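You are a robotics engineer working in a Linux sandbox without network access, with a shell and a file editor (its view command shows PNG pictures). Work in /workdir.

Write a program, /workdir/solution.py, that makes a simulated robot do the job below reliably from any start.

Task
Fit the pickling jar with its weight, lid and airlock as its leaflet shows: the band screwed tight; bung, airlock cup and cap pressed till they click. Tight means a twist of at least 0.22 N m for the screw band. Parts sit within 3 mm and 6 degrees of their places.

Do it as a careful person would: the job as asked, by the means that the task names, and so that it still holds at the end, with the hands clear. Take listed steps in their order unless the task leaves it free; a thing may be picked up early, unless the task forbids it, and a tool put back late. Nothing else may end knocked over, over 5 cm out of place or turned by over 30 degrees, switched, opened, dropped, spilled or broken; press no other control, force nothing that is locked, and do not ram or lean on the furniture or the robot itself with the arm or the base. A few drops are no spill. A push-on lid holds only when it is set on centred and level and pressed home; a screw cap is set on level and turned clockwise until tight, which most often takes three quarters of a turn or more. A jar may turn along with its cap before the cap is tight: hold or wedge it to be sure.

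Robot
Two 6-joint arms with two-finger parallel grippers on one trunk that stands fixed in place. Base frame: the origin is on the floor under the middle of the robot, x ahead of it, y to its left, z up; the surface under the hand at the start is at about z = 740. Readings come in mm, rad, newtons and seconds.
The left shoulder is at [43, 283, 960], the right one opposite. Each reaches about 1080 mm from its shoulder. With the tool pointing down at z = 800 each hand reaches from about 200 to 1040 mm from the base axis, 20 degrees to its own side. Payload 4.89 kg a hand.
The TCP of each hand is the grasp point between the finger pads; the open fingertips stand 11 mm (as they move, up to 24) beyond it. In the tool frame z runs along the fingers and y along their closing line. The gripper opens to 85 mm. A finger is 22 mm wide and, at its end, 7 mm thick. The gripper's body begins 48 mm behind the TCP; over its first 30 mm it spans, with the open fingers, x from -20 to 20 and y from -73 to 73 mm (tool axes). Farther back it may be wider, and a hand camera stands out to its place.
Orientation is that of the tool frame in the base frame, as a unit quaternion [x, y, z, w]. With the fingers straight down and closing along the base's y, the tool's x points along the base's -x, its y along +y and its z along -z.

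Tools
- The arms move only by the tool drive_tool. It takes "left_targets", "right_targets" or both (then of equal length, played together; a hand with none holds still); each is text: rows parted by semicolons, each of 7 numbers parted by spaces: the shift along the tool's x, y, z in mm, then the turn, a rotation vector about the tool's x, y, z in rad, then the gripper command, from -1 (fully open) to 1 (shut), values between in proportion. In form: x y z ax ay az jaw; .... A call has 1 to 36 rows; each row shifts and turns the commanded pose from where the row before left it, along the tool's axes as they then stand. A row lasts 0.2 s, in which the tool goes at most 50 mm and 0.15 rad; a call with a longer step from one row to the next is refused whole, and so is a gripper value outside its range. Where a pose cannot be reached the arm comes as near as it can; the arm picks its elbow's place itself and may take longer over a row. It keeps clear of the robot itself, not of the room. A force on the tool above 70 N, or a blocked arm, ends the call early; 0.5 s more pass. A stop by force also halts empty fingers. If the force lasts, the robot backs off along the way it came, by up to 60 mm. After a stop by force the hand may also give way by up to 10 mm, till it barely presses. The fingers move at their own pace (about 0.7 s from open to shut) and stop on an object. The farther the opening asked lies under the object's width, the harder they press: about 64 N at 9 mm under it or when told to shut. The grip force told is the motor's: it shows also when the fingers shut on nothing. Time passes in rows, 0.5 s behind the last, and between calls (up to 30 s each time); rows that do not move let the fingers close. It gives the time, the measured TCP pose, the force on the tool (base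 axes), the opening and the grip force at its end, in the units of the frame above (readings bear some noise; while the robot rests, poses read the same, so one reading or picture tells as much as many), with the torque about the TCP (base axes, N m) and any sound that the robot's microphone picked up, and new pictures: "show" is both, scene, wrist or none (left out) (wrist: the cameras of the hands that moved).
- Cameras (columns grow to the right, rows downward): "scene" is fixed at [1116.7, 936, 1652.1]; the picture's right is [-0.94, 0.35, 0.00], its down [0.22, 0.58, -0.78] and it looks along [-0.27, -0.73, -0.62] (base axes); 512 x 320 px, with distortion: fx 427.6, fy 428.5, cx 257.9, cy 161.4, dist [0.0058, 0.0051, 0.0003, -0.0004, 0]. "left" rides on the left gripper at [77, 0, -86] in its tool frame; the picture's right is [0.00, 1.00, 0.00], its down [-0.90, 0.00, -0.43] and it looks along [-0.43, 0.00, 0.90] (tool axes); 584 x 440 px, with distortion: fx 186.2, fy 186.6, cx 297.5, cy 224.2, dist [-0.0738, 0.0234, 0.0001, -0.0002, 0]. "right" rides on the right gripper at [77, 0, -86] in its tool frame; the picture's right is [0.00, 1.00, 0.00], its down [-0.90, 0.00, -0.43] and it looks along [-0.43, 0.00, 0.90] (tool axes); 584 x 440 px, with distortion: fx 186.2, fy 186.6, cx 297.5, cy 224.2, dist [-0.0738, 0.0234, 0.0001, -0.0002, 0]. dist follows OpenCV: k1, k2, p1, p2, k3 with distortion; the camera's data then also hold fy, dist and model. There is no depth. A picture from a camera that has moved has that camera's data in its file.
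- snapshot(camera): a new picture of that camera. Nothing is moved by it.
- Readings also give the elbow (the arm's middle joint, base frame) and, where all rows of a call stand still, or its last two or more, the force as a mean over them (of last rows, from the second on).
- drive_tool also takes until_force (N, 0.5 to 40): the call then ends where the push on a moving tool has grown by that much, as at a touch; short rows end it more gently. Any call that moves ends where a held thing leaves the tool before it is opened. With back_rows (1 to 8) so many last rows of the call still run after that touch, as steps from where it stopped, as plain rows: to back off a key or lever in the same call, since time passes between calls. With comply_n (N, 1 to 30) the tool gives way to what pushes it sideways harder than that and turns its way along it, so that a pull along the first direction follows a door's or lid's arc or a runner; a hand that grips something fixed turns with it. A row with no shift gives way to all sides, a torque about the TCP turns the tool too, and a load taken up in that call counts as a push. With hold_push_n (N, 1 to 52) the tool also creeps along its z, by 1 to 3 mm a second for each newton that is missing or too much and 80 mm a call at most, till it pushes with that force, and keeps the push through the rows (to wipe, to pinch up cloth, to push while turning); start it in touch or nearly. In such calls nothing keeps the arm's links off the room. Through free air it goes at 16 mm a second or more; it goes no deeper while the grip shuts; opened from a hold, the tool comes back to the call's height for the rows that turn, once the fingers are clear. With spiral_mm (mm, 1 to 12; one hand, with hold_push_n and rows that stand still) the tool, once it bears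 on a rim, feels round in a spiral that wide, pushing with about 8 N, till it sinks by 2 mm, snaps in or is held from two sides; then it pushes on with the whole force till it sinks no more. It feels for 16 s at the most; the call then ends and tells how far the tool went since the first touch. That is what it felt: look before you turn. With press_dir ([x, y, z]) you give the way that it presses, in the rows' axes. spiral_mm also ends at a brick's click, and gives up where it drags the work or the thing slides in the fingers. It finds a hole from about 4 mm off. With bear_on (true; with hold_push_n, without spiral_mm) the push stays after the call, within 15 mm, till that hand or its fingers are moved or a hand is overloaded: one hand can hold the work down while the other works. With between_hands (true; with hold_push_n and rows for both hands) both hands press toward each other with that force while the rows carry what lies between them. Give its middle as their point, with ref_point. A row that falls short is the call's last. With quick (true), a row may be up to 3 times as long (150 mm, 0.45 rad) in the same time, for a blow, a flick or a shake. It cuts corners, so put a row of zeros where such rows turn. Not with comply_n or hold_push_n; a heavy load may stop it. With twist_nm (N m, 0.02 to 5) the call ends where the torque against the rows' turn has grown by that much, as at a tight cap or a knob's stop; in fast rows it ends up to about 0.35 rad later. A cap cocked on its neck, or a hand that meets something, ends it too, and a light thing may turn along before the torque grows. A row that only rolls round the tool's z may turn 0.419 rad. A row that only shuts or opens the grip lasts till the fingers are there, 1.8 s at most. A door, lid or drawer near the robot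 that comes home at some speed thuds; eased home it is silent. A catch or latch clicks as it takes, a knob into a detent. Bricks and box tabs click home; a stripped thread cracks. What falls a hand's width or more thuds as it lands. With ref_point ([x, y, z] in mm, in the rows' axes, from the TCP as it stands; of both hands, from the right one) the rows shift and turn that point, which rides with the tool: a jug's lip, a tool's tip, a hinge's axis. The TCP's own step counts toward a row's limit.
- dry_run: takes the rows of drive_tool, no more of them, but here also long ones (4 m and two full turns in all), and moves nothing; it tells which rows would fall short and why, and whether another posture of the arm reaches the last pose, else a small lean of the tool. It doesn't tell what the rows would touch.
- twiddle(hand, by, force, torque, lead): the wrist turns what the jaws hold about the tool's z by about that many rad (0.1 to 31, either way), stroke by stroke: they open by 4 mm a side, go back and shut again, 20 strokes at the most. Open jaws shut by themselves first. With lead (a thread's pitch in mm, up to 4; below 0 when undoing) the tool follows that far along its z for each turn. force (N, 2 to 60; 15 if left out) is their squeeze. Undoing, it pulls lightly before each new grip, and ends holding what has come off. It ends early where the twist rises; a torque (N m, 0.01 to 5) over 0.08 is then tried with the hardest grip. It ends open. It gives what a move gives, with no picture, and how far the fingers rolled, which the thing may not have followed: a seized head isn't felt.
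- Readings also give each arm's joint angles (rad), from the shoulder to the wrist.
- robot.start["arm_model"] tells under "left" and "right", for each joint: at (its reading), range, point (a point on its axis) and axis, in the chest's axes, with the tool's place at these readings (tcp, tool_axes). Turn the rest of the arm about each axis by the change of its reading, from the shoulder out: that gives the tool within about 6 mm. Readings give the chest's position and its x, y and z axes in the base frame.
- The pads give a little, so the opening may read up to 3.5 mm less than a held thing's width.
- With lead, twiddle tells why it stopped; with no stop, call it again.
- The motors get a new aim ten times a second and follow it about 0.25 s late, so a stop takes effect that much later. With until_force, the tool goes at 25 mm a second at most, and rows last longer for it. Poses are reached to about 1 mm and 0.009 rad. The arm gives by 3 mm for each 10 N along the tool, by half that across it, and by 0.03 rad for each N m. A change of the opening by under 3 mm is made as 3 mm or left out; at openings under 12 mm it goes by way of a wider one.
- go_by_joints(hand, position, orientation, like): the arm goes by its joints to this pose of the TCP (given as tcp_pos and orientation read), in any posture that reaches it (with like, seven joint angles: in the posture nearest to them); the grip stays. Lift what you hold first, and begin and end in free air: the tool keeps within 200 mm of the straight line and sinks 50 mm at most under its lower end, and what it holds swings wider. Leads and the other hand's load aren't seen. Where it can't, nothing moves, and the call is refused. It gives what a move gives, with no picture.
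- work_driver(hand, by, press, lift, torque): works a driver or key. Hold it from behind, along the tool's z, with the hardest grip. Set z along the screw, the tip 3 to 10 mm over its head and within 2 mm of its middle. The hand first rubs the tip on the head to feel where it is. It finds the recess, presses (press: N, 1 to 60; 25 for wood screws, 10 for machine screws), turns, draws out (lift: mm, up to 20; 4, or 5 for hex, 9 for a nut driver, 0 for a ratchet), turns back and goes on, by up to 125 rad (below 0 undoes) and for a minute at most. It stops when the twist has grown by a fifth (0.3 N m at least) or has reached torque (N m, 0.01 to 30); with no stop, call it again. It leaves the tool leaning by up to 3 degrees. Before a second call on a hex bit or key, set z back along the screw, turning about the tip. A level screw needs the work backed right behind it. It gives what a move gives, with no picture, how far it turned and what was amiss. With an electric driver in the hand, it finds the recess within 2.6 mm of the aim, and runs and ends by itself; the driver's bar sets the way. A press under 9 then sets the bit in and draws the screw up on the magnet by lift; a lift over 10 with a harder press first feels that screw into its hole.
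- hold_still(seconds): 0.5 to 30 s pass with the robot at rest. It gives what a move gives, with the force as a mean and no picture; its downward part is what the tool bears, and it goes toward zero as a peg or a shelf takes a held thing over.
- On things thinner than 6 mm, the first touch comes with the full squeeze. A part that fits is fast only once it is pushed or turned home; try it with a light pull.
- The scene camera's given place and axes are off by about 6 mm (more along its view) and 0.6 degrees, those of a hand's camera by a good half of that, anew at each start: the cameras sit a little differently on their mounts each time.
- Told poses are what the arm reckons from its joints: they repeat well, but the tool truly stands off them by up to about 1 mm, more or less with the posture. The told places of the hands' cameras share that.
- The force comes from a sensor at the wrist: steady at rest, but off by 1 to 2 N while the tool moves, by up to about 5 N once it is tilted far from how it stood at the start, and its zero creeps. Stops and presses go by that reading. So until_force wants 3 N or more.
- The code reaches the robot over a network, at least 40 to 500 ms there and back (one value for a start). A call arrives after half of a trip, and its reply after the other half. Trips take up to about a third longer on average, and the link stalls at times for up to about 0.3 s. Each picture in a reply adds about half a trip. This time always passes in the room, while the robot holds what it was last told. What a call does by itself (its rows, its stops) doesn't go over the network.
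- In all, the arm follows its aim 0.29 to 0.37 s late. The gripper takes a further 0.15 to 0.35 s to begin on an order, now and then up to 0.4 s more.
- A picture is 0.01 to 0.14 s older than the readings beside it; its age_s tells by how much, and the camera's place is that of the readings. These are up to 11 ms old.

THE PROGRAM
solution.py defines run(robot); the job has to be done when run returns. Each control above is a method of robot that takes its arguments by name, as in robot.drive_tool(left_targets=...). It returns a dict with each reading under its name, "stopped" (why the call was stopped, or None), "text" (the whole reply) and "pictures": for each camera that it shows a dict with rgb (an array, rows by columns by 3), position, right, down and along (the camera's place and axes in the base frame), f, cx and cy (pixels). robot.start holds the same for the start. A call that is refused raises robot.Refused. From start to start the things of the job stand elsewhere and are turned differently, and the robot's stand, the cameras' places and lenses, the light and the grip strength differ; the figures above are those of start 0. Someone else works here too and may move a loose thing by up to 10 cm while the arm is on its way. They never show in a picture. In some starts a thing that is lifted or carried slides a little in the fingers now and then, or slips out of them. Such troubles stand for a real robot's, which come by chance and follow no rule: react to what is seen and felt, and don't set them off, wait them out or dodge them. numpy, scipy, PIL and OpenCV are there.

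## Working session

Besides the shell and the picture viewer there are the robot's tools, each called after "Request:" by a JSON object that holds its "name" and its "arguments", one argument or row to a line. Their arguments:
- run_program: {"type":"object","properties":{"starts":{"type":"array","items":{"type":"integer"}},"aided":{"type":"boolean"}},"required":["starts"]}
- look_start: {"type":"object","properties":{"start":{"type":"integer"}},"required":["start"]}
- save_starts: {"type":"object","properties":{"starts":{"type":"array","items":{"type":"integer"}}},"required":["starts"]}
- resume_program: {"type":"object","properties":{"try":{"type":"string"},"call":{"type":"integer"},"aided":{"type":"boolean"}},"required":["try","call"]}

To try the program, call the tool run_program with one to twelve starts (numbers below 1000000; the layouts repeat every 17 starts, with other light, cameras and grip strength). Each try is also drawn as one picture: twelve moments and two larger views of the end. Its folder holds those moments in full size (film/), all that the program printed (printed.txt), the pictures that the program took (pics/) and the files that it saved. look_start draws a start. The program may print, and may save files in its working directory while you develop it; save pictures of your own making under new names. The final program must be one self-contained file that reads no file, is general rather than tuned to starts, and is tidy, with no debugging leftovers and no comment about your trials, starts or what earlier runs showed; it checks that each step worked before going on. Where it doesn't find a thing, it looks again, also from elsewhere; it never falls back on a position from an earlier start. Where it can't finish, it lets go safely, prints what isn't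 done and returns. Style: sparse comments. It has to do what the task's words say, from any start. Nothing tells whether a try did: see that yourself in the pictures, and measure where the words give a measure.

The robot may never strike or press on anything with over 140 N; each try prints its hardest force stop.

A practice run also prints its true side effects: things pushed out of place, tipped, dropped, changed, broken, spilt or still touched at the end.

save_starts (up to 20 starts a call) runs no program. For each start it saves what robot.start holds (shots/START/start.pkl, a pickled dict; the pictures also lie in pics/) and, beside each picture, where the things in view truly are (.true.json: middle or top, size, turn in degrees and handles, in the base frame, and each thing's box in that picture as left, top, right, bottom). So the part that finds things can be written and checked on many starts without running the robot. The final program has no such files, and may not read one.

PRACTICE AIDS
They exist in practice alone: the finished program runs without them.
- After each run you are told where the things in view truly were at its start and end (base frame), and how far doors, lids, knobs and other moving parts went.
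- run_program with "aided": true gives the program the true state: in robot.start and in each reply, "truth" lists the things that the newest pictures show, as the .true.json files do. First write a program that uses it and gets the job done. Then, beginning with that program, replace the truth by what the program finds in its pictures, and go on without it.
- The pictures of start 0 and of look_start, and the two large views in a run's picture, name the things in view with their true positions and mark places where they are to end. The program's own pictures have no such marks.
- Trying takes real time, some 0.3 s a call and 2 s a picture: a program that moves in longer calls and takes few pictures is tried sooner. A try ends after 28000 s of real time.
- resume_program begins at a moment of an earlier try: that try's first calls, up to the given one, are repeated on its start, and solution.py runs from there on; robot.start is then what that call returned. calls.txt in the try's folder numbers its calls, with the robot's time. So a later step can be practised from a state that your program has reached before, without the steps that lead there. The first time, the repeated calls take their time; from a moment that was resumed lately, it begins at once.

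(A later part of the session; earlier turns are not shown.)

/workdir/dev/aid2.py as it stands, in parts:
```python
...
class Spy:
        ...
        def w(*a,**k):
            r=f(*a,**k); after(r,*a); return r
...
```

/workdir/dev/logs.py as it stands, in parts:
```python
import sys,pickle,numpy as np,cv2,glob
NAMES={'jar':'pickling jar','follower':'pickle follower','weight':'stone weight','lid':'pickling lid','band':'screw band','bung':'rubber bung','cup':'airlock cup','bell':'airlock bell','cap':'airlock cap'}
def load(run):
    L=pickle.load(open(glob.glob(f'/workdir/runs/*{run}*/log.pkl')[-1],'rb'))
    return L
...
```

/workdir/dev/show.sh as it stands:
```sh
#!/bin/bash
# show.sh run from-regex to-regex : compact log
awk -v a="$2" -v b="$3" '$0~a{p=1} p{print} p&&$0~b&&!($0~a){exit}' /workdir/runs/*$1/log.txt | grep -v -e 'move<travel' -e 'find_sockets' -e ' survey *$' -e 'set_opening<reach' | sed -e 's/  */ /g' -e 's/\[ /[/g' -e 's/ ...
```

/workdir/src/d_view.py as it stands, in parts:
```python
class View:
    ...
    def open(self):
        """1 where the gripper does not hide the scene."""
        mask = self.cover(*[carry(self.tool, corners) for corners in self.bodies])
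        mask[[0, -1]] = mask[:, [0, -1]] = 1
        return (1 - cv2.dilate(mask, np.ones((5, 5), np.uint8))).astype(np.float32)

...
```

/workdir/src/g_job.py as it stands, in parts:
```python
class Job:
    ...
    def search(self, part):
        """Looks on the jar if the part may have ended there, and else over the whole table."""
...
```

```bash
cd /workdir; python3 dev/logs.py v 019_start423 147,140,447,440 1.3 4 107 110 114 117 && cp v/m1.png v/m2.png; dev/show.sh 019_start424 'FITTED bung' 'FITTED cup' | grep -v -e ' over ' -e ' held ' -e 'move<set' | head -70
```

```text
FITTED bung 479.5
P79 c307 488.6 r inspect cup ([639.0, 72.0, 763.0], 90, [746.0, 780.0]) 
P80 c309 490.6 r inspect cup ([639.0, 72.0, 763.0], 90, [746.0, 780.0]) 
 M measure cup 0.53 [638. 71.6 762.4] tilt 90 ERR [-1. -0.4 -0.6] -0
 insp 2 cup [638. 71.6 763.] tilt 90 ERR [-1. -0.4 0.] -0 mz -4.6
 c311 495.9 r grasp<pick<fetch [642.6 90.1 807.2] F [-0.6 0.5 0.8] T0.05 w45.2/0 
P81 c312 495.9 r approach cup ([639.0, 72.0, 763.0], 90, [746.0, 780.0]) 
 M confirm cup 0.51 [638.6 72.2 763.] tilt 90 ERR [-0.4 0.2 0.] -0
 c313 499.6 r grasp<pick<fetch [643.2 89.7 777.2] F [-0.1 0.3 0.7] T0.06 w45.2/0 
 c315 502.3 r set_opening<close_on<grasp [642.8 89.4 778.4] F [-0.1 0.2 1.] T0.04 w34.0/43 
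 M confirm cup 0.47 [638.2 71.2 763.] tilt 90 ERR [-0.8 -0.8 -0.] -0
 c317 504.4 r move<pick<fetch [643.1 89.4 823.3] F [-0.1 0.2 -0.4] T0.03 w34.0/44 
P83 c319 508.9 r inspect bung ([719.0, -98.0, 890.0], 0, [880.0, 901.0]) 
P84 c321 510.7 r inspect bung ([719.0, -98.0, 890.0], 0, [880.0, 901.0]) 
 M measure bung 0.91 [719. -97. 890.4] tilt 0 ERR [0. 1. 0.4] 0
 insp 2 bung [719. -97. 890.4] tilt 0 ERR [0. 1. 0.4] 0 mz -4.6
 c328 523.9 r shift<set_on [728.9 -107.8 950.7] F [0.3 -1.4 -2.9] T-0.08 w34.0/44 STOP force 
 c335 532.2 r shift<set_on [728.4 -109.2 947.] F [1. -2.1 -3.] T-0.09 w34.0/43 STOP force 
 c339 537.1 r shift<set_on [728.7 -109.5 949.] F [0.1 -1.8 -3.5] T-0.05 w34.0/44 STOP force 
 c346 545.2 r shift<set_on [729.5 -108.3 950.5] F [1. -1.8 -3.1] T-0.02 w34.0/44 STOP force 
 c352 552.1 r shift<set_on [728. -109.1 949.4] F [1.7 -1.2 -3.] T-0.05 w34.0/44 STOP force 
 c356 557.0 r shift<set_on [729.5 -109.5 949.1] F [0.6 -1.7 -2.6] T-0.01 w34.0/43 STOP force 
 c363 564.8 r shift<set_on [728.6 -107.1 951.3] F [0.5 -2.1 -2.1] T-0.03 w34.0/43 STOP force 
 c370 572.8 r shift<set_on [728.3 -110.1 948.9] F [1.5 -0.3 -2.7] T0.02 w34.0/44 STOP force 
 c374 577.4 r shift<set_on [730.9 -108.1 951.6] F [0.7 -1.3 -1.2] T-0.05 w34.0/43 STOP force 
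 c381 585.1 r shift<set_on [726.8 -108.2 951.] F [1.4 -1.7 -2.2] T0.01 w34.0/44 STOP force 
 c385 590.3 r shift<set_on [729.1 -110.1 949.3] F [0.2 -1.1 -2.8] T-0.05 w34.0/44 STOP force 
 c392 598.0 r shift<set_on [730.3 -107.2 951.9] F [0.8 -1.6 -1.8] T-0.06 w34.0/44 STOP force 
 c397 603.7 r shift<set_on [727.1 -109.9 950.8] F [1.1 -1.3 -2.4] T-0.06 w34.0/44 STOP force 
 c403 610.3 r shift<set_on [731.1 -108.8 951.8] F [0.8 -1.3 -1.9] T-0.07 w34.0/43 STOP force 
 c407 614.9 r shift<set_on [727.6 -106.6 951.6] F [0.5 -1.2 -2.3] T-0.06 w34.0/44 STOP force 
 c412 620.6 r shift<set_on [728.5 -110.8 950.9] F [0.1 -0.8 -3.1] T-0.10 w34.0/44 STOP force 
 c419 628.3 r shift<set_on [730.7 -106.4 951.3] F [0.9 -1.4 -1.9] T-0.02 w34.0/43 STOP force 
 c423 632.9 r shift<set_on [725.8 -108.4 951.6] F [0.4 -1.6 -1.4] T-0.11 w34.0/44 STOP force 
 c424 634.3 r shift<set_on [725.6 -108.5 974.8] F [0.4 -1.4 -3.3] T-0.07 w34.0/43 
Trying again: the cup does not go in.
 c427 644.9 r shift<set_down<let_go [642.4 89.4 778.3] F [-1.4 0.4 1.8] T0.10 w34.0/43 STOP forc 
 c428 646.6 r set_opening<release<set_down [642.5 89.4 778.3] F [-0.8 0.6 0.8] T0.08 w36.4/0 
 c429 648.0 r set_opening<release<set_down [642.4 89.4 778.3] F [-0.5 0.5 0.5] T0.07 w45.6/0 
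 c430 649.6 r move<release<set_down [642.1 89. 824.7] F [-0.2 0.3 0.5] T0.04 w45.6/0 
P103 c433 652.3 r inspect cup ([641.0, 71.0, 763.0], 90, [743.0, 783.0]) 
P104 c435 654.3 r inspect cup ([641.0, 71.0, 763.0], 90, [743.0, 783.0]) 
 M measure cup 0.56 [640.1 70.9 762.] tilt 89 ERR [-0.9 -0.1 -1.] -1
 insp 2 cup [640.1 70.9 763.] tilt 90 ERR [-0.9 -0.1 0.] -0 mz -4.6
 c437 659.2 r grasp<pick<fetch [644.6 88.6 807.6] F [-0.6 0.2 0.9] T0.10 w45.6/0 
P105 c438 659.2 r approach cup ([641.0, 71.0, 763.0], 90, [743.0, 783.0]) 
 M confirm cup 0.50 [640.7 71.6 763.] tilt 90 ERR [-0.3 0.6 0.] -0
 c439 662.9 r grasp<pick<fetch [645.1 89.6 777.3] F [-0.4 -0.2 0.1] T0.08 w45.6/0 
 c442 667.2 r set_opening<close_on<grasp [645.7 88.9 778.7] F [-0.9 0.2 0.4] T0.07 w33.2/52 
 M confirm cup 0.49 [640.2 72.1 763.] tilt 90 ERR [-0.8 1.1 -0.] -0
 c444 669.2 r move<pick<fetch [645.2 88.2 823.5] F [-0.1 0.2 0.] T0.06 w33.2/52 
P107 c446 673.8 r inspect bung ([719.0, -98.0, 890.0], 0, [880.0, 901.0]) 
P108 c448 675.6 r inspect bung ([719.0, -98.0, 890.0], 0, [880.0, 901.0]) 
 M measure bung 0.92 [719. -96.9 890.4] tilt 0 ERR [-0. 1.1 0.4] 0
 insp 2 bung [719. -96.9 890.4] tilt 0 ERR [-0. 1.1 0.4] 0 mz -4.6
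 c456 689.9 r shift<set_on [728.6 -108.9 949.1] F [0.7 -2. -2.9] T-0.03 w33.2/52 STOP force 
 c463 697.5 r shift<set_on [727.9 -108.2 951.] F [0.5 -2.1 -2.5] T-0.06 w33.2/52 STOP force 
 c467 704.5 r shift<set_on [729.1 -109.8 935.3] F [0.4 -1.4 -2.1] T-0.06 w33.2/51 STOP forc 
 c468 705.9 r set_opening<release<set_on [729.1 -109.8 935.2] F [0.3 -1.6 -3.1] T-0.09 w36.0/0 
 c469 707.3 r set_opening<release<set_on [729.1 -109.8 935.3] F [0.2 -1.5 -3.1] T-0.10 w44.8/0 
 c470 709.0 r move<release<set_on [729.2 -109.7 981.] F [0.7 -1.6 -3.3] T-0.05 w44.8/0 
P112 c472 713.7 r inspect cup ([719.0, -98.0, 917.0], 0, [884.0, 950.0]) 
P113 c474 719.0 r inspect cup ([719.0, -98.0, 917.0], 0, [884.0, 950.0]) 
 M measure cup 0.62 [718.5 -96.2 917.1] tilt 0 ERR [-0.5 1.8 0.1] 0
 insp 2 cup [718.5 -96.2 917.1] tilt 0 ERR [-0.5 1.8 0.1] 0 mz -4.6
P114 c477 725.7 r inspect cup ([719.0, -98.0, 917.0], 0, [884.0, 950.0]) 
P115 c479 727.6 r inspect cup ([719.0, -98.0, 917.0], 0, [884.0, 950.0]) 
 M measure cup 0.71 [719.2 -96.9 915.1] tilt 0 ERR [0.2 1.1 -1.9] 0
 insp 2 cup [719.2 -96.9 915.1] tilt 0 ERR [0.2 1.1 -1.9] 0 mz -4.6
 c481 730.8 r grasp<press_held [720.1 -96.7 975.5] F [0. -0.6 -0.5] T0.06 w44.8/0 
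```

View /workdir/v/m2.png

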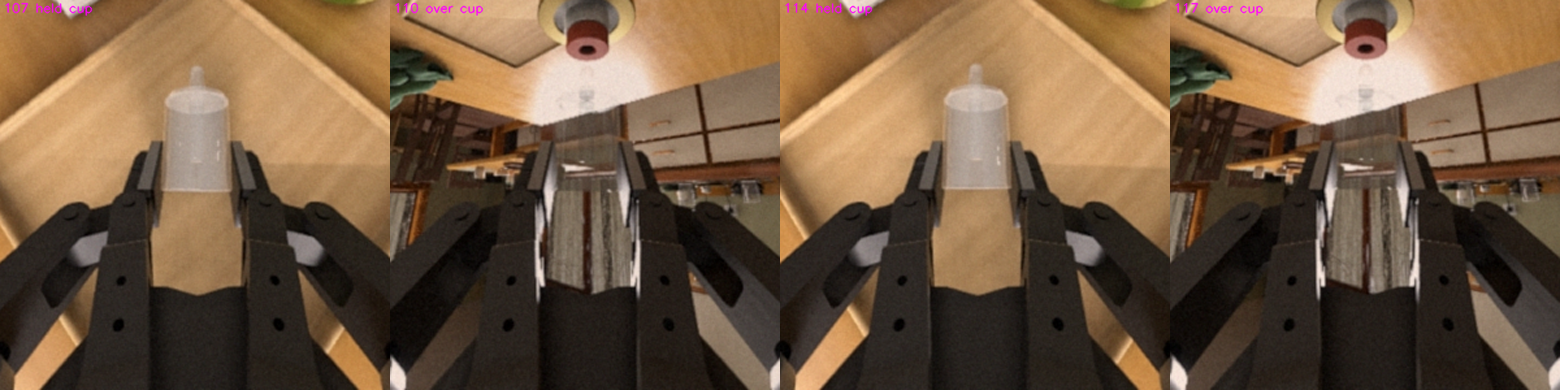

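```bash
cd /workdir; python3 - <<'E'
import re,glob
for f in sorted(glob.glob('runs/019_*/log.txt')):
    cur=[];out=[]
    for l in open(f):
        if 'shift<set_on' in l:
            m=re.search(r'\[(.*?)\] F \[(.*?)\]',l); cur.append([float(x) for x in m.group(1).split()])
        if l.startswith('FITTED'):
            if len(cur)>1 and len(cur)<12:
                e=cur[-1]; out.append(l.split()[1]+' '+' '.join('(%.1f,%.1f,%.1f)'%(c[0]-e[0],c[1]-e[1],c[2]-e[2]) for c in cur[:-1]))
            cur=[]
    print(f[14:17],' | '.join(out))
E
dev/show.sh 019_start417 'FITTED bell' 'FITTED cap' | grep -v  -e 'move<set' | head -50
```

```text
408 lid (0.5,-0.3,2.9)
409 
410 band (-0.1,-0.4,5.0) | cup (-0.5,0.8,11.3) (-1.3,1.4,15.9)
411 band (0.0,1.4,6.9) (-0.5,1.3,8.7) | cap (0.1,0.3,6.0) (-0.4,0.4,6.6)
412 
413 cup (0.3,-1.0,14.2)
416 band (0.6,0.0,5.1)
417 band (1.2,-0.1,7.7) | cup (-0.2,0.9,13.8) (-0.4,0.8,13.2) | cap (0.5,1.4,6.2) (0.3,1.5,6.3) (0.6,0.7,5.9) (1.4,1.9,6.9) (-0.7,1.9,6.7) (2.3,1.1,6.8) (0.5,3.5,6.8)
418 lid (0.3,0.8,3.1) | band (0.8,0.0,5.3) | cup (0.9,0.1,13.1) (0.0,0.8,14.4)
421 cap (-0.1,1.2,5.9) (-0.2,1.6,6.6)
423 
424 band (1.2,-0.7,5.4) | cap (0.6,-0.2,5.6)
FITTED bell 753.9
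P116 c467 761.4 l inspect cap ([865.0, 429.0, 746.0], 0, [740.0, 753.0]) 
P117 c469 763.8 l inspect cap ([865.0, 429.0, 746.0], 0, [740.0, 753.0]) 
 M measure cap 0.94 [865.5 429.1 745.7] tilt 0 ERR [0.5 0.1 -0.3] 0
 insp 2 cap [865.5 429.1 746.4] tilt 0 ERR [0.5 0.1 0.4] 0 mz 5.0
 c471 771.0 l grasp<pick<fetch [865.2 429.7 779.5] F [-0.2 0.3 0.6] T0.01 w51.3/0 
P118 c472 771.0 l approach cap ([865.0, 429.0, 746.0], 0, [740.0, 753.0]) 
 M confirm cap 0.77 [865.5 429.1 746.4] tilt 0 ERR [0.5 0.1 0.4] 0
 c473 773.3 l grasp<pick<fetch [865.6 429.5 766.9] F [0.1 0.1 0.6] T0.03 w51.3/0 
 c477 777.6 l set_opening<close_on<grasp [865.4 429.2 767.3] F [0.1 0.7 0.8] T0.02 w39.6/44 
P119 c478 777.6 l held cap ([865.0, 429.0, 747.0], 0, [740.0, 753.0]) 
 M confirm cap 0.72 [865. 429.8 746.4] tilt 0 ERR [-0. 0.8 -0.6] 0
 c479 779.4 l move<pick<fetch [865.2 429.5 811.3] F [0.3 -0.1 -0.3] T0.00 w39.6/44 
P120 c481 782.2 l inspect cup ([832.0, 109.0, 916.0], 0, [883.0, 949.0]) 
P121 c483 785.0 l inspect cup ([832.0, 109.0, 916.0], 0, [883.0, 949.0]) 
 M measure cup 0.72 [832.8 110.4 916.2] tilt 0 ERR [0.8 1.4 0.2] 0
 insp 2 cup [832.8 110.4 916.2] tilt 0 ERR [0.8 1.4 0.2] 0 mz 5.0
P122 c486 788.0 l over cap ([832.0, 110.0, 968.0], 0, [961.0, 974.0]) 
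 held 0.00 0.87 [832.5 110.1 967.7] tilt 0 ERR [0.5 0.1 -0.3] 0
 c490 792.9 l shift<set_on [832.9 109.8 975.6] F [-0.5 0.2 1.2] T0.03 w39.6/43 STOP force 
P123 c492 794.0 l over cap ([832.0, 111.0, 968.0], 0, [961.0, 975.0]) 
 held 0.00 0.87 [832.4 111.5 967.5] tilt 0 ERR [0.4 0.5 -0.5] 0
 c496 798.9 l shift<set_on [832.7 109.9 975.7] F [0.2 0.1 1.5] T0.01 w39.6/44 STOP force 
P124 c498 800.1 l over cap ([832.0, 110.0, 967.0], 0, [961.0, 974.0]) 
 held 0.00 0.89 [832.7 110. 967.3] tilt 0 ERR [0.7 -0. 0.3] 0
 c500 803.3 l shift<set_on [833. 109.1 975.3] F [0.4 0. 0.6] T0.00 w39.6/43 STOP force 
P125 c502 804.5 l over cap ([832.0, 111.0, 967.0], 0, [961.0, 974.0]) 
 held 0.00 0.85 [833.1 111.2 967.7] tilt 0 ERR [1.1 0.2 0.7] 0
 c507 810.3 l shift<set_on [833.8 110.3 976.3] F [0.4 0.2 1.4] T0.03 w39.6/43 STOP force 
P126 c509 811.4 l over cap ([831.0, 110.0, 967.0], 0, [961.0, 974.0]) 
 held 0.00 0.88 [831.5 110.4 967.] tilt 0 ERR [0.5 0.4 0.] 0
 c511 814.4 l shift<set_on [831.7 110.3 976.1] F [0.1 0.4 2.] T0.00 w39.6/43 STOP force 
P127 c513 815.5 l over cap ([833.0, 109.0, 968.0], 1, [961.0, 975.0]) 
 held 0.00 0.88 [833.5 109.3 967.5] tilt 0 ERR [0.5 0.3 -0.5] -1
 c518 821.2 l shift<set_on [834.7 109.5 976.2] F [0.1 0.2 1.1] T0.01 w39.6/44 STOP force 
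P128 c520 822.3 l over cap ([831.0, 112.0, 968.0], 0, [961.0, 975.0]) 
 held 0.00 0.87 [832. 112. 967.7] tilt 0 ERR [1. -0. -0.3] 0
 c525 828.0 l shift<set_on [832.9 111.9 976.2] F [0.2 0.3 1.6] T0.00 w39.6/44 STOP force 
P129 c527 829.1 l over cap ([832.0, 108.0, 968.0], 0, [961.0, 974.0]) 
 held 0.00 0.86 [832.5 108.6 967.2] tilt 0 ERR [0.5 0.6 -0.8] 0
 c530 833.9 l shift<set_on [832.4 108.4 969.4] F [-0.2 0.6 1.9] T0.02 w39.6/43 STOP force 
 c531 835.5 l set_opening<release<set_on [832.4 108.4 969.5] F [0. 0.6 1.] T0.02 w42.3/0 
 c532 836.8 l set_opening<release<set_on [832.4 108.4 969.5] F [0.2 0.6 0.8] T0.02 w51.5/0 
 c533 838.1 l move<release<set_on [831.5 108.7 1001.6] F [0.2 0.2 -0.2] T-0.02 w51.5/0 
P130 c535 839.7 l inspect cap ([832.0, 109.0, 949.0], 0, [942.0, 955.0]) 
P131 c537 843.0 l inspect cap ([832.0, 109.0, 949.0], 0, [942.0, 955.0]) 
 M measure cap 0.89 [831.7 109. 949.] tilt 0 ERR [-0.3 -0. 0.] 0
 insp 2 cap [831.7 109. 949.] tilt 0 ERR [-0.3 -0. 0.] 0 mz 5.0
P132 c540 847.1 l inspect cap ([832.0, 109.0, 949.0], 0, [942.0, 955.0]) 
P133 c542 848.9 l inspect cap ([832.0, 109.0, 949.0], 0, [942.0, 955.0]) 
```

```bash
cd /workdir; for r in runs/019_*; do awk -v r=${r: -3} '/ over /{p=$6} /^   held/{ if (($2!="0.00" || $3<0.6) && r!=423) print r,p,$0}' $r/log.txt; done | sed 's/  */ /g'; grep -h -A1 'over cup' runs/019_start416/log.txt; cat dev/t_slides.py
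```

```text
408 cup held -0.75 0.72 [834.3 -30.8 947. ] tilt 0 ERR [-0.7 1.2 -0. ] 0
408 cap held 1.00 0.80 [833.1 -30.2 967. ] tilt 0 ERR [-0.9 -0.2 -1. ] 0
409 band held 0.00 0.58 [681. -63.7 898.1] tilt 0 ERR [-1. -0.7 0.1] 0
410 cup held 0.00 0.45 [607.5 -70.7 945.6] tilt 0 ERR [ 0.5 1.3 -1.4] -1
410 cup held 0.00 0.44 [607.6 -70.2 947.2] tilt 0 ERR [ 0.6 0.8 -0.8] -1
410 cup held 0.00 0.43 [606.9 -71.4 946.2] tilt 0 ERR [-0.1 0.6 -0.8] 0
411 bung held -1.50 0.89 [728.6 82.5 913.8] tilt 0 ERR [-0.4 0.5 -0.2] -1
412 cup held 0.00 0.54 [749.5 -3.8 946.3] tilt 0 ERR [ 0.5 0.2 -1.7] -1
413 band held -1.75 0.79 [619.7 -11.9 899.1] tilt 0 ERR [-0.3 0.1 0.1] 0
413 cup held -1.00 0.47 [621. -10.7 945.8] tilt 0 ERR [ 1. 1.3 -1.2] 0
416 bung held 1.75 0.99 [737.5 5.3 911.1] tilt 0 ERR [0.5 0.3 0.1] -1
416 cup held -2.25 0.32 [736.9 6.6 946.8] tilt 0 ERR [-0.1 0.6 -1.2] -4
P85 c331 517.5 l over cup ([737.0, 6.0, 948.0], 4, [913.0, 982.0]) 
   held -2.25 0.32 [736.9   6.6 946.8] tilt 0 ERR [-0.1  0.6 -1.2] -4
--
P92 c360 564.8 l over cup ([737.0, 6.0, 948.0], 0, [914.0, 981.0]) 
   held 0.00 0.60 [736.5   6.  946.2] tilt 0 ERR [-0.5  0.  -1.8] 0
exec(open('/workdir/dev/dv.py').read())
n=0
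for run in RUNS:
    if not run.startswith(tuple(sys.argv[1:])): continue
    ref=None
    for i,e in enumerate(load(run)):
        if not e.get('truth') or not e['side']: continue
        name=e.get('load') or (e['tag'].split()[1] if e['tag'].startswith('held') else None)
        if not name: continue
        t=truth(e,name)
        if not t: continue
        c=(np.linalg.inv(e['pose'])@[*t['centre'],1])[:3]
        if e['tag'].startswith('held'): ref=c; n+=1; last=e; continue
        if ref is not None and np.linalg.norm(c-ref)>1.9:
            print(run[-3:],i,e['tag'],name,'moved',(c-ref).round(1),'tilt',t['tilt'],'w',last['width'],e['width'],'lean %.0f'%np.degrees(angle_between(last['pose'][:3,2],-UP)),'%.0f'%np.degrees(angle_between(e['pose'][:3,2],-UP)),'t %.0f'%(e['t']-last['t'])); ref=c
print(n,'picks')
```

```bash
cd /workdir; export OMP_NUM_THREADS=1; python3 - <<'E'
import sys; sys.path.insert(0,'dev')
from logs import *
for f in sorted(glob.glob('runs/019_*')):
    L=load(f.split('/')[1]); out=[]
    for e in L:
        if e['tag']=='inspect band':
            T={t['name']:t for t in e['truth']}; b,j=T.get('screw band'),T.get('pickling jar')
            if b and j and b['centre'][2]>800: out.append((b['yaw'],j['yaw'],b['foot_top_z']))
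    a,b=out[0],out[-1]; print(f[-3:],a,b,'turn %.0f'%(((a[0]-a[1])-(b[0]-b[1]))%360+360))
print(L[-1]['truth'][0].keys())
E
grep -B6 -A3 'Trying' runs/019_start413/log.txt | sed 's/  */ /g' | cut -c1-150; grep -B6 -m1 'Trying' runs/019_start423/log.txt | sed 's/  */ /g' | cut -c1-150
```

```text
408 (20.0, 143.0, [869.0, 885.0]) (-77.0, 141.0, [864.0, 880.0]) turn 455
409 (20.0, -108.0, [869.0, 885.0]) (-80.0, -114.0, [864.0, 880.0]) turn 454
410 (21.0, 173.0, [869.0, 885.0]) (-79.0, 168.0, [864.0, 880.0]) turn 455
411 (22.0, 123.0, [869.0, 885.0]) (-83.0, 113.0, [864.0, 880.0]) turn 455
412 (20.0, 0.0, [869.0, 885.0]) (-80.0, -6.0, [864.0, 880.0]) turn 454
413 (22.0, -115.0, [869.0, 885.0]) (-81.0, -123.0, [864.0, 880.0]) turn 455
416 (23.0, 38.0, [869.0, 885.0]) (-86.0, 24.0, [864.0, 880.0]) turn 455
417 (95.0, -179.0, [869.0, 885.0]) (-5.0, 176.0, [864.0, 880.0]) turn 455
418 (20.0, 155.0, [869.0, 885.0]) (-86.0, 144.0, [864.0, 880.0]) turn 455
421 (20.0, -178.0, [869.0, 885.0]) (-78.0, 179.0, [864.0, 880.0]) turn 455
423 (38.0, -161.0, [869.0, 885.0]) (-79.0, -168.0, [864.0, 880.0]) turn 470
424 (20.0, 51.0, [869.0, 885.0]) (-83.0, 44.0, [864.0, 880.0]) turn 456
dict_keys(['name', 'centre', 'size', 'yaw', 'tilt', 'foot_top_z'])
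 c293 548.1 r set_opening<reach_for<grasp [629.7 -80.5 943.9] F [0.2 0.3 0. ] T-0.02 w44.9/0 q1.21 
 c294 551.3 r move<travel<inspect [693.6 204.5 856.5] F [-0.2 -0.2 -0.4] T-0.02 w44.9/0 q1.15 
P78 c295 551.3 r inspect cup ([621.0, 203.0, 779.0], 0, [746.0, 812.0]) 
 c296 553.8 r move<travel<inspect [657.2 139.4 854.9] F [ 0.2 0.1 -0.1] T-0.01 w44.9/0 q1.11 
P79 c297 553.8 r inspect cup ([600.0, 122.0, 763.0], 90, [743.0, 784.0]) 
 M measure cup 0.42 [620.9 203. 780. ] tilt 0 ERR [20.9 81. 17. ] -90
Trying again: the cup is not where it was.
 c298 557.8 r shift<let_go [657.1 139.5 900.3] F [ 0. 0.2 -0.6] T-0.03 w44.9/0 q1.11 
 c299 563.3 r move<travel<park [ 517.8 -520.6 1088.1] F [ 0.2 -0.1 -0.3] T-0.02 w44.9/0 q-0.51 
 c300 564.5 l set_opening<survey<search [ 521. 518.3 1091.3] F [-0.3 0.6 0.2] T-0.01 w85.0/0 q-0.49 
 c131 257.5 r set_opening<reach_for<grasp [707.3 -2.9 905.3] F [1.4 0.3 0.3] T0.00 w37.6/0 q1.10 
 c132 259.5 r move<travel<inspect [ 742.3 -108.3 810.7] F [1.1 0.6 0.6] T0.03 w37.6/0 q1.12 
P42 c133 259.5 r inspect lid ([734.0, -103.0, 756.0], 0, [746.0, 767.0]) 
 c134 261.6 r move<travel<inspect [ 685.3 -155.9 809.8] F [ 1.1 1.6 -0.1] T0.04 w37.6/0 q1.08 
P43 c135 261.6 r inspect lid ([734.0, -103.0, 756.0], 0, [746.0, 767.0]) 
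 M measure lid -0.22 [663. -94.1 760. ] tilt 0 ERR [-71. 8.9 4. ] 0
Trying again: the lid is not where it was.
```

```bash
cd /workdir; export OMP_NUM_THREADS=1; python3 - <<'E'
import sys; sys.path.insert(0,'dev')
from logs import *
for f in sorted(glob.glob('runs/019_*')):
    L=load(f.split('/')[1]); out=[]; last=None
    for e in L:
        T={t['name']:t for t in e['truth'] or []}; w,j,fo=T.get('stone weight'),T.get('pickling jar'),T.get('pickle follower')
        if w and j and 840<w['centre'][2]<851:
            d=tuple(int(x) for x in np.subtract(w['centre'],j['centre'])[:2]); 
            if d!=last: out.append('%s%s'%(e['tag'].split()[-1][:4],d)); last=d
    print(f[-3:],' '.join(out).replace(', ',','), '| seen',[l.split('ERR')[1].split(']')[0]+']' for l in open(f+'/log.txt') if 'insp' in l[:8] and ' weight' in l][-1:])
E
dev/show.sh 019_start423 'FITTED follower' 'FITTED weight' | tail -32
```

```text
408 weig(1,0) weig(-1,1) band(0,1) bung(-1,1) | seen [' [1.  0.2 0. ]']
409 weig(2,1) weig(0,0) band(0,1) band(0,0) cup(1,1) cup(1,0) | seen [' [-0.5 -0.4  0. ]']
410 weig(1,1) band(2,1) band(2,0) bung(2,1) cup(1,1) | seen [' [1.2 0.3 0. ]']
411 weig(1,-1) weig(-1,0) band(0,1) bung(0,-2) bung(-1,-2) | seen [' [-0.3  0.5  0. ]']
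412 weig(2,-1) weig(1,0) band(1,-1) bung(1,-2) | seen [' [1.2 1.  0. ]']
413 weig(1,2) weig(1,0) band(1,1) band(1,0) cap(1,1) | seen [' [ 0.1 -0.7  0. ]']
416 weig(1,0) weig(1,1) band(1,0) bung(0,0) | seen [' [-1.  -0.1  0. ]']
417 weig(1,0) band(0,1) band(1,1) bung(1,-2) | seen [' [0.  1.3 0. ]']
418 weig(2,-1) weig(1,1) band(0,1) band(1,1) bung(0,0) bung(-1,0) | seen [' [ 0.5 -0.4  0. ]']
421 weig(0,-1) | seen [' [ 0.1 -0.4  0. ]']
423 weig(0,1) weig(0,-1) band(0,-3) | seen [' [-0.3  0.1  0. ]']
424 weig(0,3) weig(-1,0) bung(-1,1) | seen [' [0.1 0.3 0. ]']
 c100 209.0 r shift<set_on [684.4 64.5 898.2] F [1. 0.9 1.] T0.02 w40.9/61 STOP forc 
 c101 211.0 r set_opening<release<set_on [684.4 64.5 898.2] F [1. 1.2 0.6] T0.03 w44.8/0 
 c102 212.5 r set_opening<release<set_on [684.4 64.5 898.2] F [0.9 1.2 0.6] T0.03 w52.7/0 
 c103 214.1 r move<release<set_on [684.4 64.4 930.5] F [1.1 0.7 -0.1] T-0.02 w52.7/0 
P35 c105 215.7 r inspect weight ([684.0, 65.0, 849.0], 0, [836.0, 862.0]) 
P36 c107 217.8 r inspect weight ([684.0, 65.0, 849.0], 0, [836.0, 862.0]) 
 M measure weight 0.60 [684. 65.6 849.] tilt 0 ERR [-0. 0.6 0.] 0
 insp 2 weight [684. 65.6 849.] tilt 0 ERR [-0. 0.6 0.] 0 mz 3.2
P37 c110 222.0 r inspect jar ([684.0, 64.0, 807.0], 0, [740.0, 875.0]) 
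P38 c112 224.1 r inspect jar ([684.0, 64.0, 807.0], 0, [740.0, 875.0]) 
 M measure jar 0.75 [684.1 64. 807.5] tilt 0 ERR [0.1 -0. 0.5] 0
 insp 2 jar [684.1 64. 807.5] tilt 0 ERR [0.1 -0. 0.5] 0 mz 3.2
 c114 228.4 r grasp<centre [683.9 63.8 903.6] F [1.1 0.8 0.7] T0.03 w16.7/0 
P39 c115 228.4 r approach jar ([684.0, 64.0, 807.0], 0, [740.0, 875.0]) 
 M confirm jar 0.66 [684.1 63.8 807.5] tilt 0 ERR [0.1 -0.2 0.5] 0
 c116 231.3 r grasp<centre [683.8 63.9 890.4] F [1.1 0.8 0.6] T0.02 w16.7/0 
 c117 232.4 r move<settle<grasp [683.9 64. 891.6] F [0.9 0.7 0.1] T0.01 w16.7/0 
 c118 234.2 r set_opening<close_on<grasp [683.9 63.9 891.5] F [1.2 1.1 0.1] T0.01 w10.1/62 
 c119 235.7 r set_opening<centre [683.9 63.9 891.6] F [1.1 1. 0.4] T0.01 w17.6/0 
 c120 238.9 r move<settle<centre [683.9 63.8 891.7] F [1.7 0.4 0.1] T0.01 w17.6/0 
 c121 240.6 r set_opening<centre [683.9 63.7 891.7] F [1.4 0.2 -0.1] T0.01 w10.1/62 
 c122 244.8 r move<centre [686.2 65.2 892.3] F [-1.5 -1.2 -0.2] T0.02 w10.1/62 
 c123 246.1 r move<settle<centre [684.4 63.9 893.6] F [1.2 0.5 -0.6] T0.01 w10.1/61 
 c124 247.9 r shift<centre [684.3 63.8 892.] F [0.9 0.6 3.] T0.01 w10.1/62 
 c125 249.4 r set_opening<centre [684.4 64. 890.9] F [1.2 0.3 0.8] T0.03 w17.6/0 
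 c126 251.0 r move<centre [684.5 64.3 925.9] F [1.1 0.5 0.1] T0.02 w17.6/0 
P40 c128 252.6 r inspect weight ([684.0, 64.0, 849.0], 0, [836.0, 862.0]) 
P41 c130 254.7 r inspect weight ([684.0, 64.0, 849.0], 0, [836.0, 862.0]) 
 M measure weight 0.54 [683.7 64.1 849.] tilt 0 ERR [-0.3 0.1 0.] 0
 insp 2 weight [683.7 64.1 849.] tilt 0 ERR [-0.3 0.1 0.] 0 mz 3.2
 M measure jar 0.75 [684. 64.5 807.5] tilt 0 ERR [0. -0.5 0.5] 0
FITTED weight 254.7
```

```bash
cd /workdir; export OMP_NUM_THREADS=1; python3 - <<'E'
import sys; sys.path.insert(0,'dev')
from logs import *
from collections import Counter
C={n:Counter() for n in('stone weight','pickle follower','airlock bell','pickling lid')}
for f in sorted(glob.glob('runs/*/log.pkl')):
    L=pickle.load(open(f,'rb')); seen=set()
    for e in L:
        T={t['name']:t for t in e.get('truth') or []}; j=T.get('pickling jar')
        for n,z in (('stone weight',849),('pickle follower',852),('airlock bell',925),('pickling lid',879)):
            w=T.get(n)
            if w and j and abs(w['centre'][2]-z)<2:
                d=tuple(sorted(abs(int(x)) for x in np.subtract(w['centre'],j['centre'])[:2]))
                if (n,d) not in seen: seen.add((n,d)); C[n][d]+=1; d[1]>2 and n!='pickle follower' and print(f[5:17],n,d,e['tag'],w['size'])
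for n in C: print(n,sorted(C[n].items()))
E
```

```text
013_start103 pickling lid (45, 54) inspect weight [53.0, 53.0, 21.0]
013_start103 pickling lid (27, 67) inspect weight [53.0, 53.0, 21.0]
013_start103 stone weight (1, 3) in lid [42.0, 42.0, 26.0]
013_start103 stone weight (2, 3) in band [42.0, 42.0, 26.0]
013_start111 stone weight (2, 3) inspect weight [42.0, 42.0, 26.0]
013_start111 pickling lid (38, 60) inspect weight [53.0, 53.0, 21.0]
014_start205 stone weight (1, 3) inspect weight [42.0, 42.0, 26.0]
016_start320 airlock bell (0, 3) inspect bell [24.0, 24.0, 41.0]
017_start316 stone weight (0, 3) inspect weight [42.0, 42.0, 26.0]
019_start417 airlock bell (1, 3) inspect bell [24.0, 24.0, 41.0]
019_start423 stone weight (0, 3) inspect band [42.0, 42.0, 26.0]
019_start424 stone weight (0, 3) inspect weight [42.0, 42.0, 26.0]
stone weight [((0, 0), 12), ((0, 1), 25), ((0, 2), 11), ((0, 3), 3), ((1, 1), 21), ((1, 2), 17), ((1, 3), 2), ((2, 2), 6), ((2, 3), 2)]
pickle follower [((0, 0), 28), ((0, 1), 32), ((0, 2), 12), ((1, 1), 30), ((1, 2), 9)]
airlock bell [((0, 0), 3), ((0, 1), 11), ((0, 2), 2), ((0, 3), 1), ((1, 1), 7), ((1, 2), 4), ((1, 3), 1), ((2, 2), 2)]
pickling lid [((0, 0), 26), ((0, 1), 26), ((1, 1), 13), ((1, 2), 1), ((27, 67), 1), ((38, 60), 1), ((45, 54), 1)]
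```

```bash
cd /workdir; export OMP_NUM_THREADS=1; python3 - <<'E'
import sys; sys.path.insert(0,'dev')
from logs import *
for r in ('417','411','423'):
    L=load('019_start'+r); out=[]; last=None
    for i,e in enumerate(L):
        T={t['name']:t for t in e['truth'] or []}; w,j=T.get('stone weight'),T.get('pickling jar')
        if w and j and 840<w['centre'][2]<851:
            d=(w['centre'][:2],w['yaw'],j['centre'][:2],j['yaw'])
            if d!=last: out.append('P%d c%d %s w%s/%d j%s/%d'%(i,e['call'],e['tag'],*d)); last=d
    print(r,' | '.join(out).replace('.0',''))
E
dev/show.sh 019_start417 'FITTED band' 'FITTED bung' | tail -34;
```

```text
417 P35 c107 inspect weight w[831, 107]/156 j[830, 107]/180 | P40 c133 inspect weight w[832, 107]/156 j[831, 107]/-179 | P59 c201 inspect band w[831, 108]/156 j[831, 107]/-179 | P64 c251 inspect band w[833, 108]/151 j[832, 107]/176 | P77 c308 inspect bung w[833, 105]/151 j[832, 107]/176
411 P35 c107 inspect weight w[727, 81]/-176 j[726, 82]/121 | P40 c136 inspect weight w[726, 82]/-177 j[727, 82]/123 | P60 c208 inspect band w[726, 82]/-176 j[727, 82]/123 | P65 c257 inspect band w[729, 84]/174 j[729, 83]/113 | P74 c288 inspect bung w[728, 80]/173 j[728, 82]/113 | P78 c313 inspect bung w[728, 80]/173 j[729, 82]/113
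423 P35 c105 inspect weight w[684, 65]/8 j[684, 64]/-164 | P40 c128 inspect weight w[684, 64]/9 j[684, 65]/-161 | P76 c232 inspect band w[683, 62]/8 j[683, 65]/-161 | P81 c275 inspect band w[683, 64]/2 j[683, 67]/-168
 c276 456.2 l move<settle<set_on [831.6 108.1 930.5] F [0.4 0. 0.2] T0.00 w24.4/52 
 c277 458.7 l shift<set_on [832.1 107.8 924.2] F [-0.3 0.1 1.7] T0.02 w24.4/52 STOP force 
 c278 460.3 l set_opening<release<set_on [832. 107.8 924.2] F [-0.4 0.3 0.7] T0.03 w27.1/0 
 c279 461.6 l set_opening<release<set_on [832. 107.8 924.2] F [-0.4 0.2 0.5] T0.03 w36.1/0 
 c280 462.9 l move<release<set_on [831.8 107.9 956.2] F [0. 0.2 -0.1] T0.00 w36.1/0 
P73 c282 464.3 l inspect bung ([831.0, 111.0, 897.0], 24, [882.0, 912.0]) 
P74 c284 466.0 l inspect bung ([831.0, 111.0, 897.0], 24, [882.0, 912.0]) 
 M measure bung 0.71 [831.1 113.4 895.7] tilt 0 ERR [0.1 2.4 -1.3] -24
 insp 2 bung [831.1 113.4 895.7] tilt 0 ERR [0.1 2.4 -1.3] -24 mz 5.7
P75 c287 469.7 l inspect bung ([831.0, 111.0, 897.0], 24, [882.0, 912.0]) 
P76 c289 471.5 l inspect bung ([831.0, 111.0, 897.0], 24, [882.0, 912.0]) 
 M measure bung 0.75 [831.2 113.7 895.5] tilt 0 ERR [0.2 2.7 -1.5] -24
 insp 2 bung [831.2 113.7 895.5] tilt 0 ERR [0.2 2.7 -1.5] -24 mz 5.7
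 c291 474.7 l move<settle<press_top [831.2 112.9 937.4] F [0.1 -0.1 0.5] T0.01 w0.0/40 
 c292 475.6 l move<settle<press_top [831.8 114. 938.4] F [0.2 0.1 0.4] T0.01 w0.0/40 
 c293 476.5 l move<settle<press_top [830.6 113.7 937.6] F [0.3 -0.1 0.4] T0.00 w0.0/39 
 c294 477.6 l move<settle<press_top [831.1 113.2 938.] F [0.2 0.3 0.7] T0.01 w0.0/40 
 c295 479.3 l shift<press_top [831.2 113.2 935.3] F [-0.1 0.1 1.1] T0.02 w0.0/39 STOP force 
 c296 480.6 l shift<click_home<press_top [831.3 113.2 935.2] F [-1.5 -1.7 5.8] T0.01 w0.0/40 
 c297 481.9 l shift<click_home<press_top [832. 112.4 934.4] F [0.7 -0.6 8.7] T0.06 w0.0/39 
 c298 483.3 l shift<click_home<press_top [832.3 111.7 933.7] F [-0.2 -3. 13.3] T0.05 w0.0/42 
 c299 484.6 l shift<click_home<press_top [831.8 111. 932.8] F [0.2 -4. 16.4] T0.06 w0.0/42 
 c300 485.9 l shift<click_home<press_top [831.5 109.1 931.] F [-2.1 -6. 18.9] T0.01 w0.0/42 
 c301 487.2 l shift<click_home<press_top [831.5 108.4 930.7] F [-1.8 -7.2 23.2] T0.04 w0.0/41 
 c302 488.6 l shift<click_home<press_top [831. 108.4 927.1] F [-0.3 -7.6 22.4] T0.02 w0.0/42 
 c303 489.9 l shift<click_home<press_top [831.4 107.9 924.9] F [0. -8.1 23.3] T0.02 w0.0/42 snap
 c304 491.4 l shift<bear<click_home [830.4 109.9 925.6] F [1.2 -3.9 7.1] T0.00 w0.0/40 
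 c305 492.5 l shift<bear<click_home [830.4 112. 924.6] F [-0.1 0. 1.2] T0.00 w0.0/39 
 c306 493.8 l shift<press_top [830.4 111.9 949.5] F [0. 0.3 0.] T0.01 w0.0/39 
P77 c308 495.2 l inspect bung ([832.0, 109.0, 891.0], 0, [880.0, 901.0]) 
P78 c310 496.9 l inspect bung ([832.0, 109.0, 891.0], 0, [880.0, 901.0]) 
 M measure bung 0.87 [831.4 109.3 890.4] tilt 0 ERR [-0.6 0.3 -0.6] 0
 insp 2 bung [831.4 109.3 890.4] tilt 0 ERR [-0.6 0.3 -0.6] 0 mz 5.7
FITTED bung 496.9
```

```bash
cd /workdir; dev/show.sh 019_start423 'FITTED lid' 'FITTED band' | tail -62 | head -56 | cut -c1-110
```

```text
 M confirm band 0.77 [658.2 -178.5 754.] tilt 0 ERR [0.2 0.5 0.] 0
 c217 437.4 r move<pick<fetch [658.6 -178.8 815.4] F [-0.2 0.9 0.3] T-0.01 w58.3/52 
P73 c219 442.0 r inspect lid ([684.0, 65.0, 879.0], 0, [869.0, 890.0]) 
P74 c221 444.1 r inspect lid ([684.0, 65.0, 879.0], 0, [869.0, 890.0]) 
 M measure lid 0.87 [683.8 65.4 879.5] tilt 0 ERR [-0.2 0.4 0.5] 0
 insp 2 lid [683.8 65.4 879.5] tilt 0 ERR [-0.2 0.4 0.5] 0 mz 3.2
 c223 448.0 r move<set_on [683.3 66.1 914.9] F [0.6 0.6 0.8] T0.01 w58.3/51 
P75 c224 448.0 r over band ([683.0, 66.0, 898.0], 0, [890.0, 906.0]) 
 held 0.00 0.75 [683.3 66. 898.1] tilt 0 ERR [0.3 -0. 0.1] 0
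 c225 449.7 r move<settle<set_on [684.1 65.2 906.3] F [0.5 0.4 0.2] T0.02 w58.3/51 
 c226 450.9 r move<settle<set_on [683.6 65.9 907.2] F [1.3 0.6 0.2] T0.00 w58.3/51 
 c227 453.8 r shift<set_on [683. 65.6 893.9] F [1.2 1.2 -2.1] T-0.01 w58.3/51 STOP forc 
 c228 455.5 r set_opening<release<set_on [683.2 65.6 895.6] F [1.2 0.7 -0.3] T-0.01 w60.8/0 
 c229 457.1 r set_opening<release<set_on [683.2 65.6 895.6] F [1.3 0.7 -0.3] T-0.01 w68.8/0 
 c230 458.6 r move<release<set_on [683.5 65.6 929.2] F [0.2 1.7 0.4] T0.00 w68.8/0 
P76 c232 460.2 r inspect band ([683.0, 65.0, 877.0], 0, [869.0, 885.0]) 
P77 c234 462.3 r inspect band ([683.0, 65.0, 877.0], 0, [869.0, 885.0]) 
 M measure band 0.82 [683.4 65.9 876.7] tilt 0 ERR [0.4 0.9 -0.3] 0
 insp 2 band [683.4 65.9 876.7] tilt 0 ERR [0.4 0.9 -0.3] 0 mz 3.2
P78 c237 467.2 r inspect band ([683.0, 65.0, 877.0], 0, [869.0, 885.0]) 
P79 c239 469.3 r inspect band ([683.0, 65.0, 877.0], 0, [869.0, 885.0]) 
 M measure band 0.83 [682.9 66.2 877.1] tilt 0 ERR [-0.1 1.2 0.1] 0
 insp 2 band [682.9 66.2 877.1] tilt 0 ERR [-0.1 1.2 0.1] 0 mz 3.2
 c241 473.7 r grasp<screw [683.1 65.9 908.3] F [1. 1.5 1.7] T0.03 w68.8/0 
P80 c242 473.7 r approach band ([683.0, 65.0, 877.0], 0, [869.0, 885.0]) 
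 M confirm band 0.84 [682.3 66.4 877.1] tilt 0 ERR [-0.7 1.4 0.1] 0
 c243 476.6 r grasp<screw [683. 66.8 893.7] F [0.8 1. 0.6] T0.02 w68.8/0 
 c244 477.7 r move<settle<grasp [682. 66. 892.8] F [0.7 1. 0.9] T0.03 w68.8/0 
 c245 478.9 r move<settle<grasp [683.7 65.8 893.8] F [1.1 0.9 0.8] T0.00 w69.1/0 
 c246 480.0 r move<settle<grasp [683.2 66.4 894.] F [1. 0.1 0.4] T0.00 w69.1/0 
 c247 481.2 r move<settle<grasp [682.4 65.8 892.8] F [1.2 1. 1.] T0.00 w68.8/0 
 c248 482.9 r set_opening<close_on<grasp [682.4 65.8 893.1] F [1. 0.7 1.3] T0.00 w58.9/55 
 c249 484.3 r shift<bear<screw [682.4 65.8 893.1] F [0.2 0.2 7.] T0.00 w58.9/54 
 c250 496.8 r screw [683.1 64.9 891.4] F [0.2 -4. 10.5] T0.04 w58.9/54 
 c251 500.2 r screw [682.5 64.9 890.6] F [-1.9 -3.1 12.7] T0.07 w58.9/54 
 c252 501.5 r shift<bear<regrip [682.6 65.6 891.1] F [-0.8 -1.7 1.7] T0.04 w58.9/54 
 c253 503.1 r set_opening<regrip<screw [682.5 66.5 890.8] F [1.2 0.9 0.9] T0.01 w68.8/0 
 c254 504.2 r shift<regrip<screw [682.6 66.5 889.7] F [1.2 0.8 0.9] T0.01 w68.8/0 
 c255 508.3 r regrip<screw [682.6 66.4 890.1] F [1.4 0.9 0.9] T0.02 w68.8/0 
 c256 510.1 r set_opening<regrip<screw [682.5 65.8 890.3] F [1.3 -1.7 1.1] T0.03 w58.3/52 
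 c257 511.4 r shift<bear<screw [682.6 65.7 890.3] F [0.6 -1.2 6.7] T0.00 w58.3/53 
 c258 520.8 r screw [682.6 66.1 888.2] F [-1. -1.9 10.5] T0.05 w58.3/52 
 c259 523.3 r screw [682.7 66.5 887.8] F [2.6 1.6 0.8] T-0.06 w58.3/53 STOP torqu 
 c260 524.9 r set_opening<regrip<screw [682.7 66.5 887.7] F [0.6 1.4 0.7] T0.00 w68.4/0 
 c261 526.0 r shift<regrip<screw [682.7 66.4 890.1] F [-0.1 0.7 0.9] T0.02 w68.4/0 
 c262 527.8 r set_opening<regrip<screw [682.8 66.4 890.2] F [0. 1.1 1.] T0.03 w58.3/56 
 c263 529.3 r shift<bear<tighten [682.8 66.4 890.2] F [-2.9 -1.1 16.2] T0.01 w58.3/56 
 c264 530.9 r tighten<screw [682.8 66.5 890.2] F [-1.8 -1.3 16.1] T0.36 w58.3/56 
 c265 532.4 r tighten<screw [683.7 66.7 889.9] F [1.5 1.1 15.8] T0.34 w58.3/56 
 c266 534.0 r tighten<screw [683.7 66.9 889.8] F [0.3 0.8 15.9] T0.35 w58.3/56 
 c267 535.3 r shift<bear<tighten [683.7 66.9 889.8] F [-1.4 -0.7 23.4] T0.29 w58.3/56 
 c268 536.9 r tighten<screw [683.7 67.3 889.1] F [-0.8 0. 22.] T0.44 w58.3/56 
 c269 538.6 r shift<bear<tighten [683.9 67.2 889.2] F [0.9 3.6 4.] T0.14 w58.3/55 
 c270 539.7 r shift<bear<tighten [683.4 66.8 889.2] F [2.9 2.4 0.3] T0.02 w58.3/56 
 c271 541.5 r set_opening<release<screw [682.4 66.4 889.4] F [1. 1.1 1.2] T0.00 w60.5/1 
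 c272 543.0 r set_opening<release<screw [682.4 66.3 889.4] F [0.8 0.9 0.9] T0.00 w69.1/0 
```

```bash
cd /workdir; grep -B2 'left the fingers' runs/*/log.txt runs/*/printed.txt 2>/dev/null | sed 's/  */ /g' | cut -c1-190 | head -40; ls runs/018_start312
```

```text
runs/014_start216/log.txt-159 573.1 held bell left [705.3 193.2 802. ] w 24.3/47 ([705.0, 193.0, 767.0], 0, 86.0, [746.0, 787.0])
runs/014_start216/log.txt- load off [-0.2 0.1 0.5] tilt 0.0 
runs/014_start216/log.txt:Trying again: the bell left the fingers
--
runs/016_start312/log.txt- M measure jar 0.73 [650.1 -39.9 807.5] tilt 0 ERR [-0.9 1.1 0.5] 0
runs/016_start312/log.txt- c67 128.1 r move<travel<set_on [649.1 -39.6 951.9] F [ 0.5 -0.7 0.2] T0.00 w0.0/46 q-0.14 stopped in row 3 (right hand): the held 
runs/016_start312/log.txt:Trying again: the follower left the fingers.
--
runs/016_start312/log.txt- c585 993.5 r shift<set_on [652.8 -37.7 931. ] F [-0.1 0. 0.7] T-0.01 w23.2/40 q2.13 stopped in row 5 (right hand): the force 
runs/016_start312/log.txt- c586 994.8 r move<set_on [647.8 -36.7 938.1] F [ 0.6 0.9 -0.3] T-0.02 w15.2/0 q2.13 stopped in row 1 (right hand): the held 
runs/016_start312/log.txt:Trying again: the bung left the fingers.
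--
runs/016_start318/log.txt- c529 805.3 l move<travel<set_down [861.2 308.5 809.9] F [-0.5 -0.1 0.2] T0.01 w38.9/30 q-1.25 
runs/016_start318/log.txt- c530 807.0 l move<set_down<let_go [861.7 309.1 781.1] F [ 0.1 -0.6 1. ] T0.02 w29.7/0 q-1.26 stopped in row 3 (left hand): the held t 
runs/016_start318/log.txt:Trying again: the cap left the fingers.
--
runs/017_start306/log.txt- c167 403.2 l move<travel<park [ 520.3 519.2 1090.4] F [ 0.1 -0.3 0.1] T-0.01 w36.0/0 q-0.51 
runs/017_start306/log.txt- c168 409.4 r move<travel<set_down [ 808.2 -231.8 828.7] F [-0.7 -1.8 1.7] T0.12 w6.0/0 q-1.51 stopped in row 25 (right hand): the held 
runs/017_start306/log.txt:Trying again: MESS the bung left the fingers
--
runs/017_start316/log.txt- c126 264.9 l move<pick<mess [687.4 215.4 827.2] F [ 0.6 0. -1. ] T-0.02 w17.6/21 q0.09 
runs/017_start316/log.txt- c127 268.6 l move<travel<park [ 519.1 518.3 1090.1] F [ 0.4 -0.2 0.2] T0.00 w14.0/0 q-0.50 stopped in row 14 (left hand): the held thud
runs/017_start316/log.txt:Trying again: MESS the bung left the fingers
--
runs/017_start316/log.txt- c464 841.3 l move<pick<fetch [607.2 400.2 813.8] F [ 0.2 0.8 -1.2] T0.01 w17.2/16 q1.86 
runs/017_start316/log.txt- c465 844.9 l move<travel<inspect [664.6 220.6 869.6] F [ 1.2 0.2 -0.6] T-0.06 w14.4/0 q1.06 stopped in row 15 (left hand): the held 
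runs/017_start316/log.txt:Trying again: the bung left the fingers.
--
runs/016_start312/printed.txt:the follower left the fingers. | the follower is not in sight. | the follower is not in sight. | the lid is not where it was. | no hand can get at the lid. | no
--
runs/016_start318/printed.txt:the cup sits badly in the fingers. | the cap has slid in the fingers. | the cap left the fingers. | the cap does not go in. | the cap does not go in. | the cap 
--
runs/017_start306/printed.txt:MESS the bung left the fingers | the right hand missed the follower. | the weight has been moved. | the weight has been moved. | the fingers met something at th
--
runs/017_start316/printed.txt:MESS the lid is not where it was | MESS the left hand missed the band | MESS the bung left the fingers | MESS no clear way for the left arm | the fingers met so
--
runs/018_start316/printed.txt-s25 w12.7/78 l0 [ 1.7 0.1 -5.4] t1 w12.7
runs/018_start316/printed.txt-s4.5 w20.0/6 l0 [-10.5 -0.2 -9.6] t65 w20.0
runs/018_start316/printed.txt:s10 w16.8/17 l0 the bung left the fingers
--
calls.txt
film
film.png
pics
printed.txt
solution.py
```

```bash
cd /workdir; awk 'length>120{print FILENAME":"FNR": "length}' src/*.py | wc -l; awk 'length>130{print FILENAME":"FNR": "$0}' src/*.py | cut -c1-190; python3 -m black --version; python3 -m pyflakes --version; python3 -m pycodestyle --version
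```

```text
42
src/b_parts.py:118:         Part("cup", (0.04, -0.05, 0.14), [(0, 0), (3.7, 0), (3.7, 18.3), (17, 18.3), (17, 66.4), (15.5, 66.4), (15.5, 20), (0, 20)],
src/d_view.py:108:     return [np.array([(x, s * y, z) for x in (-depth, depth) for y, z in outline]) for s in (-1, 1) for depth, outline in sections]
src/d_view.py:120:         near = [(m.queryIdx, m.trainIdx) for m, n in cv2.BFMatcher().knnMatch(marks_a, marks_b, k=2) if m.distance < 0.7 * n.distance]
src/e_fit.py:59:         change = optimize.least_squares(lambda c: np.concatenate([c] + [m(moved(c)) for m in matches]), change, max_nfev=8, x_scale="jac").x
src/e_table.py:43:         papers = [np.exp(-(view.colours[..., :2] ** 2).sum(-1) / 0.04) * (view.colours[..., 2] > 4.3) * view.open for view in views]
src/e_table.py:101:         ranges = np.array([np.where(view.shows(points), np.linalg.norm(points - view.pose[:3, 3], axis=-1), np.inf) for view in views])
src/g_job.py:200:         turns = [tool_axes(-giver.sign * (1.57 + yaw), 1.1 + lean) @ rotation(roll * UP) for yaw, lean, roll in lattice((3, 3, 8), (0.3, 0.15, 0.37))]
src/g_job.py:209:             if min(hand.room(np.array([pose, pose @ self.BACK]), alone=True).min() for hand, pose in ((giver, offer), (taker, take))) > 20:
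python3.13: No module named black
python3.13: No module named pyflakes
python3.13: No module named pycodestyle
```

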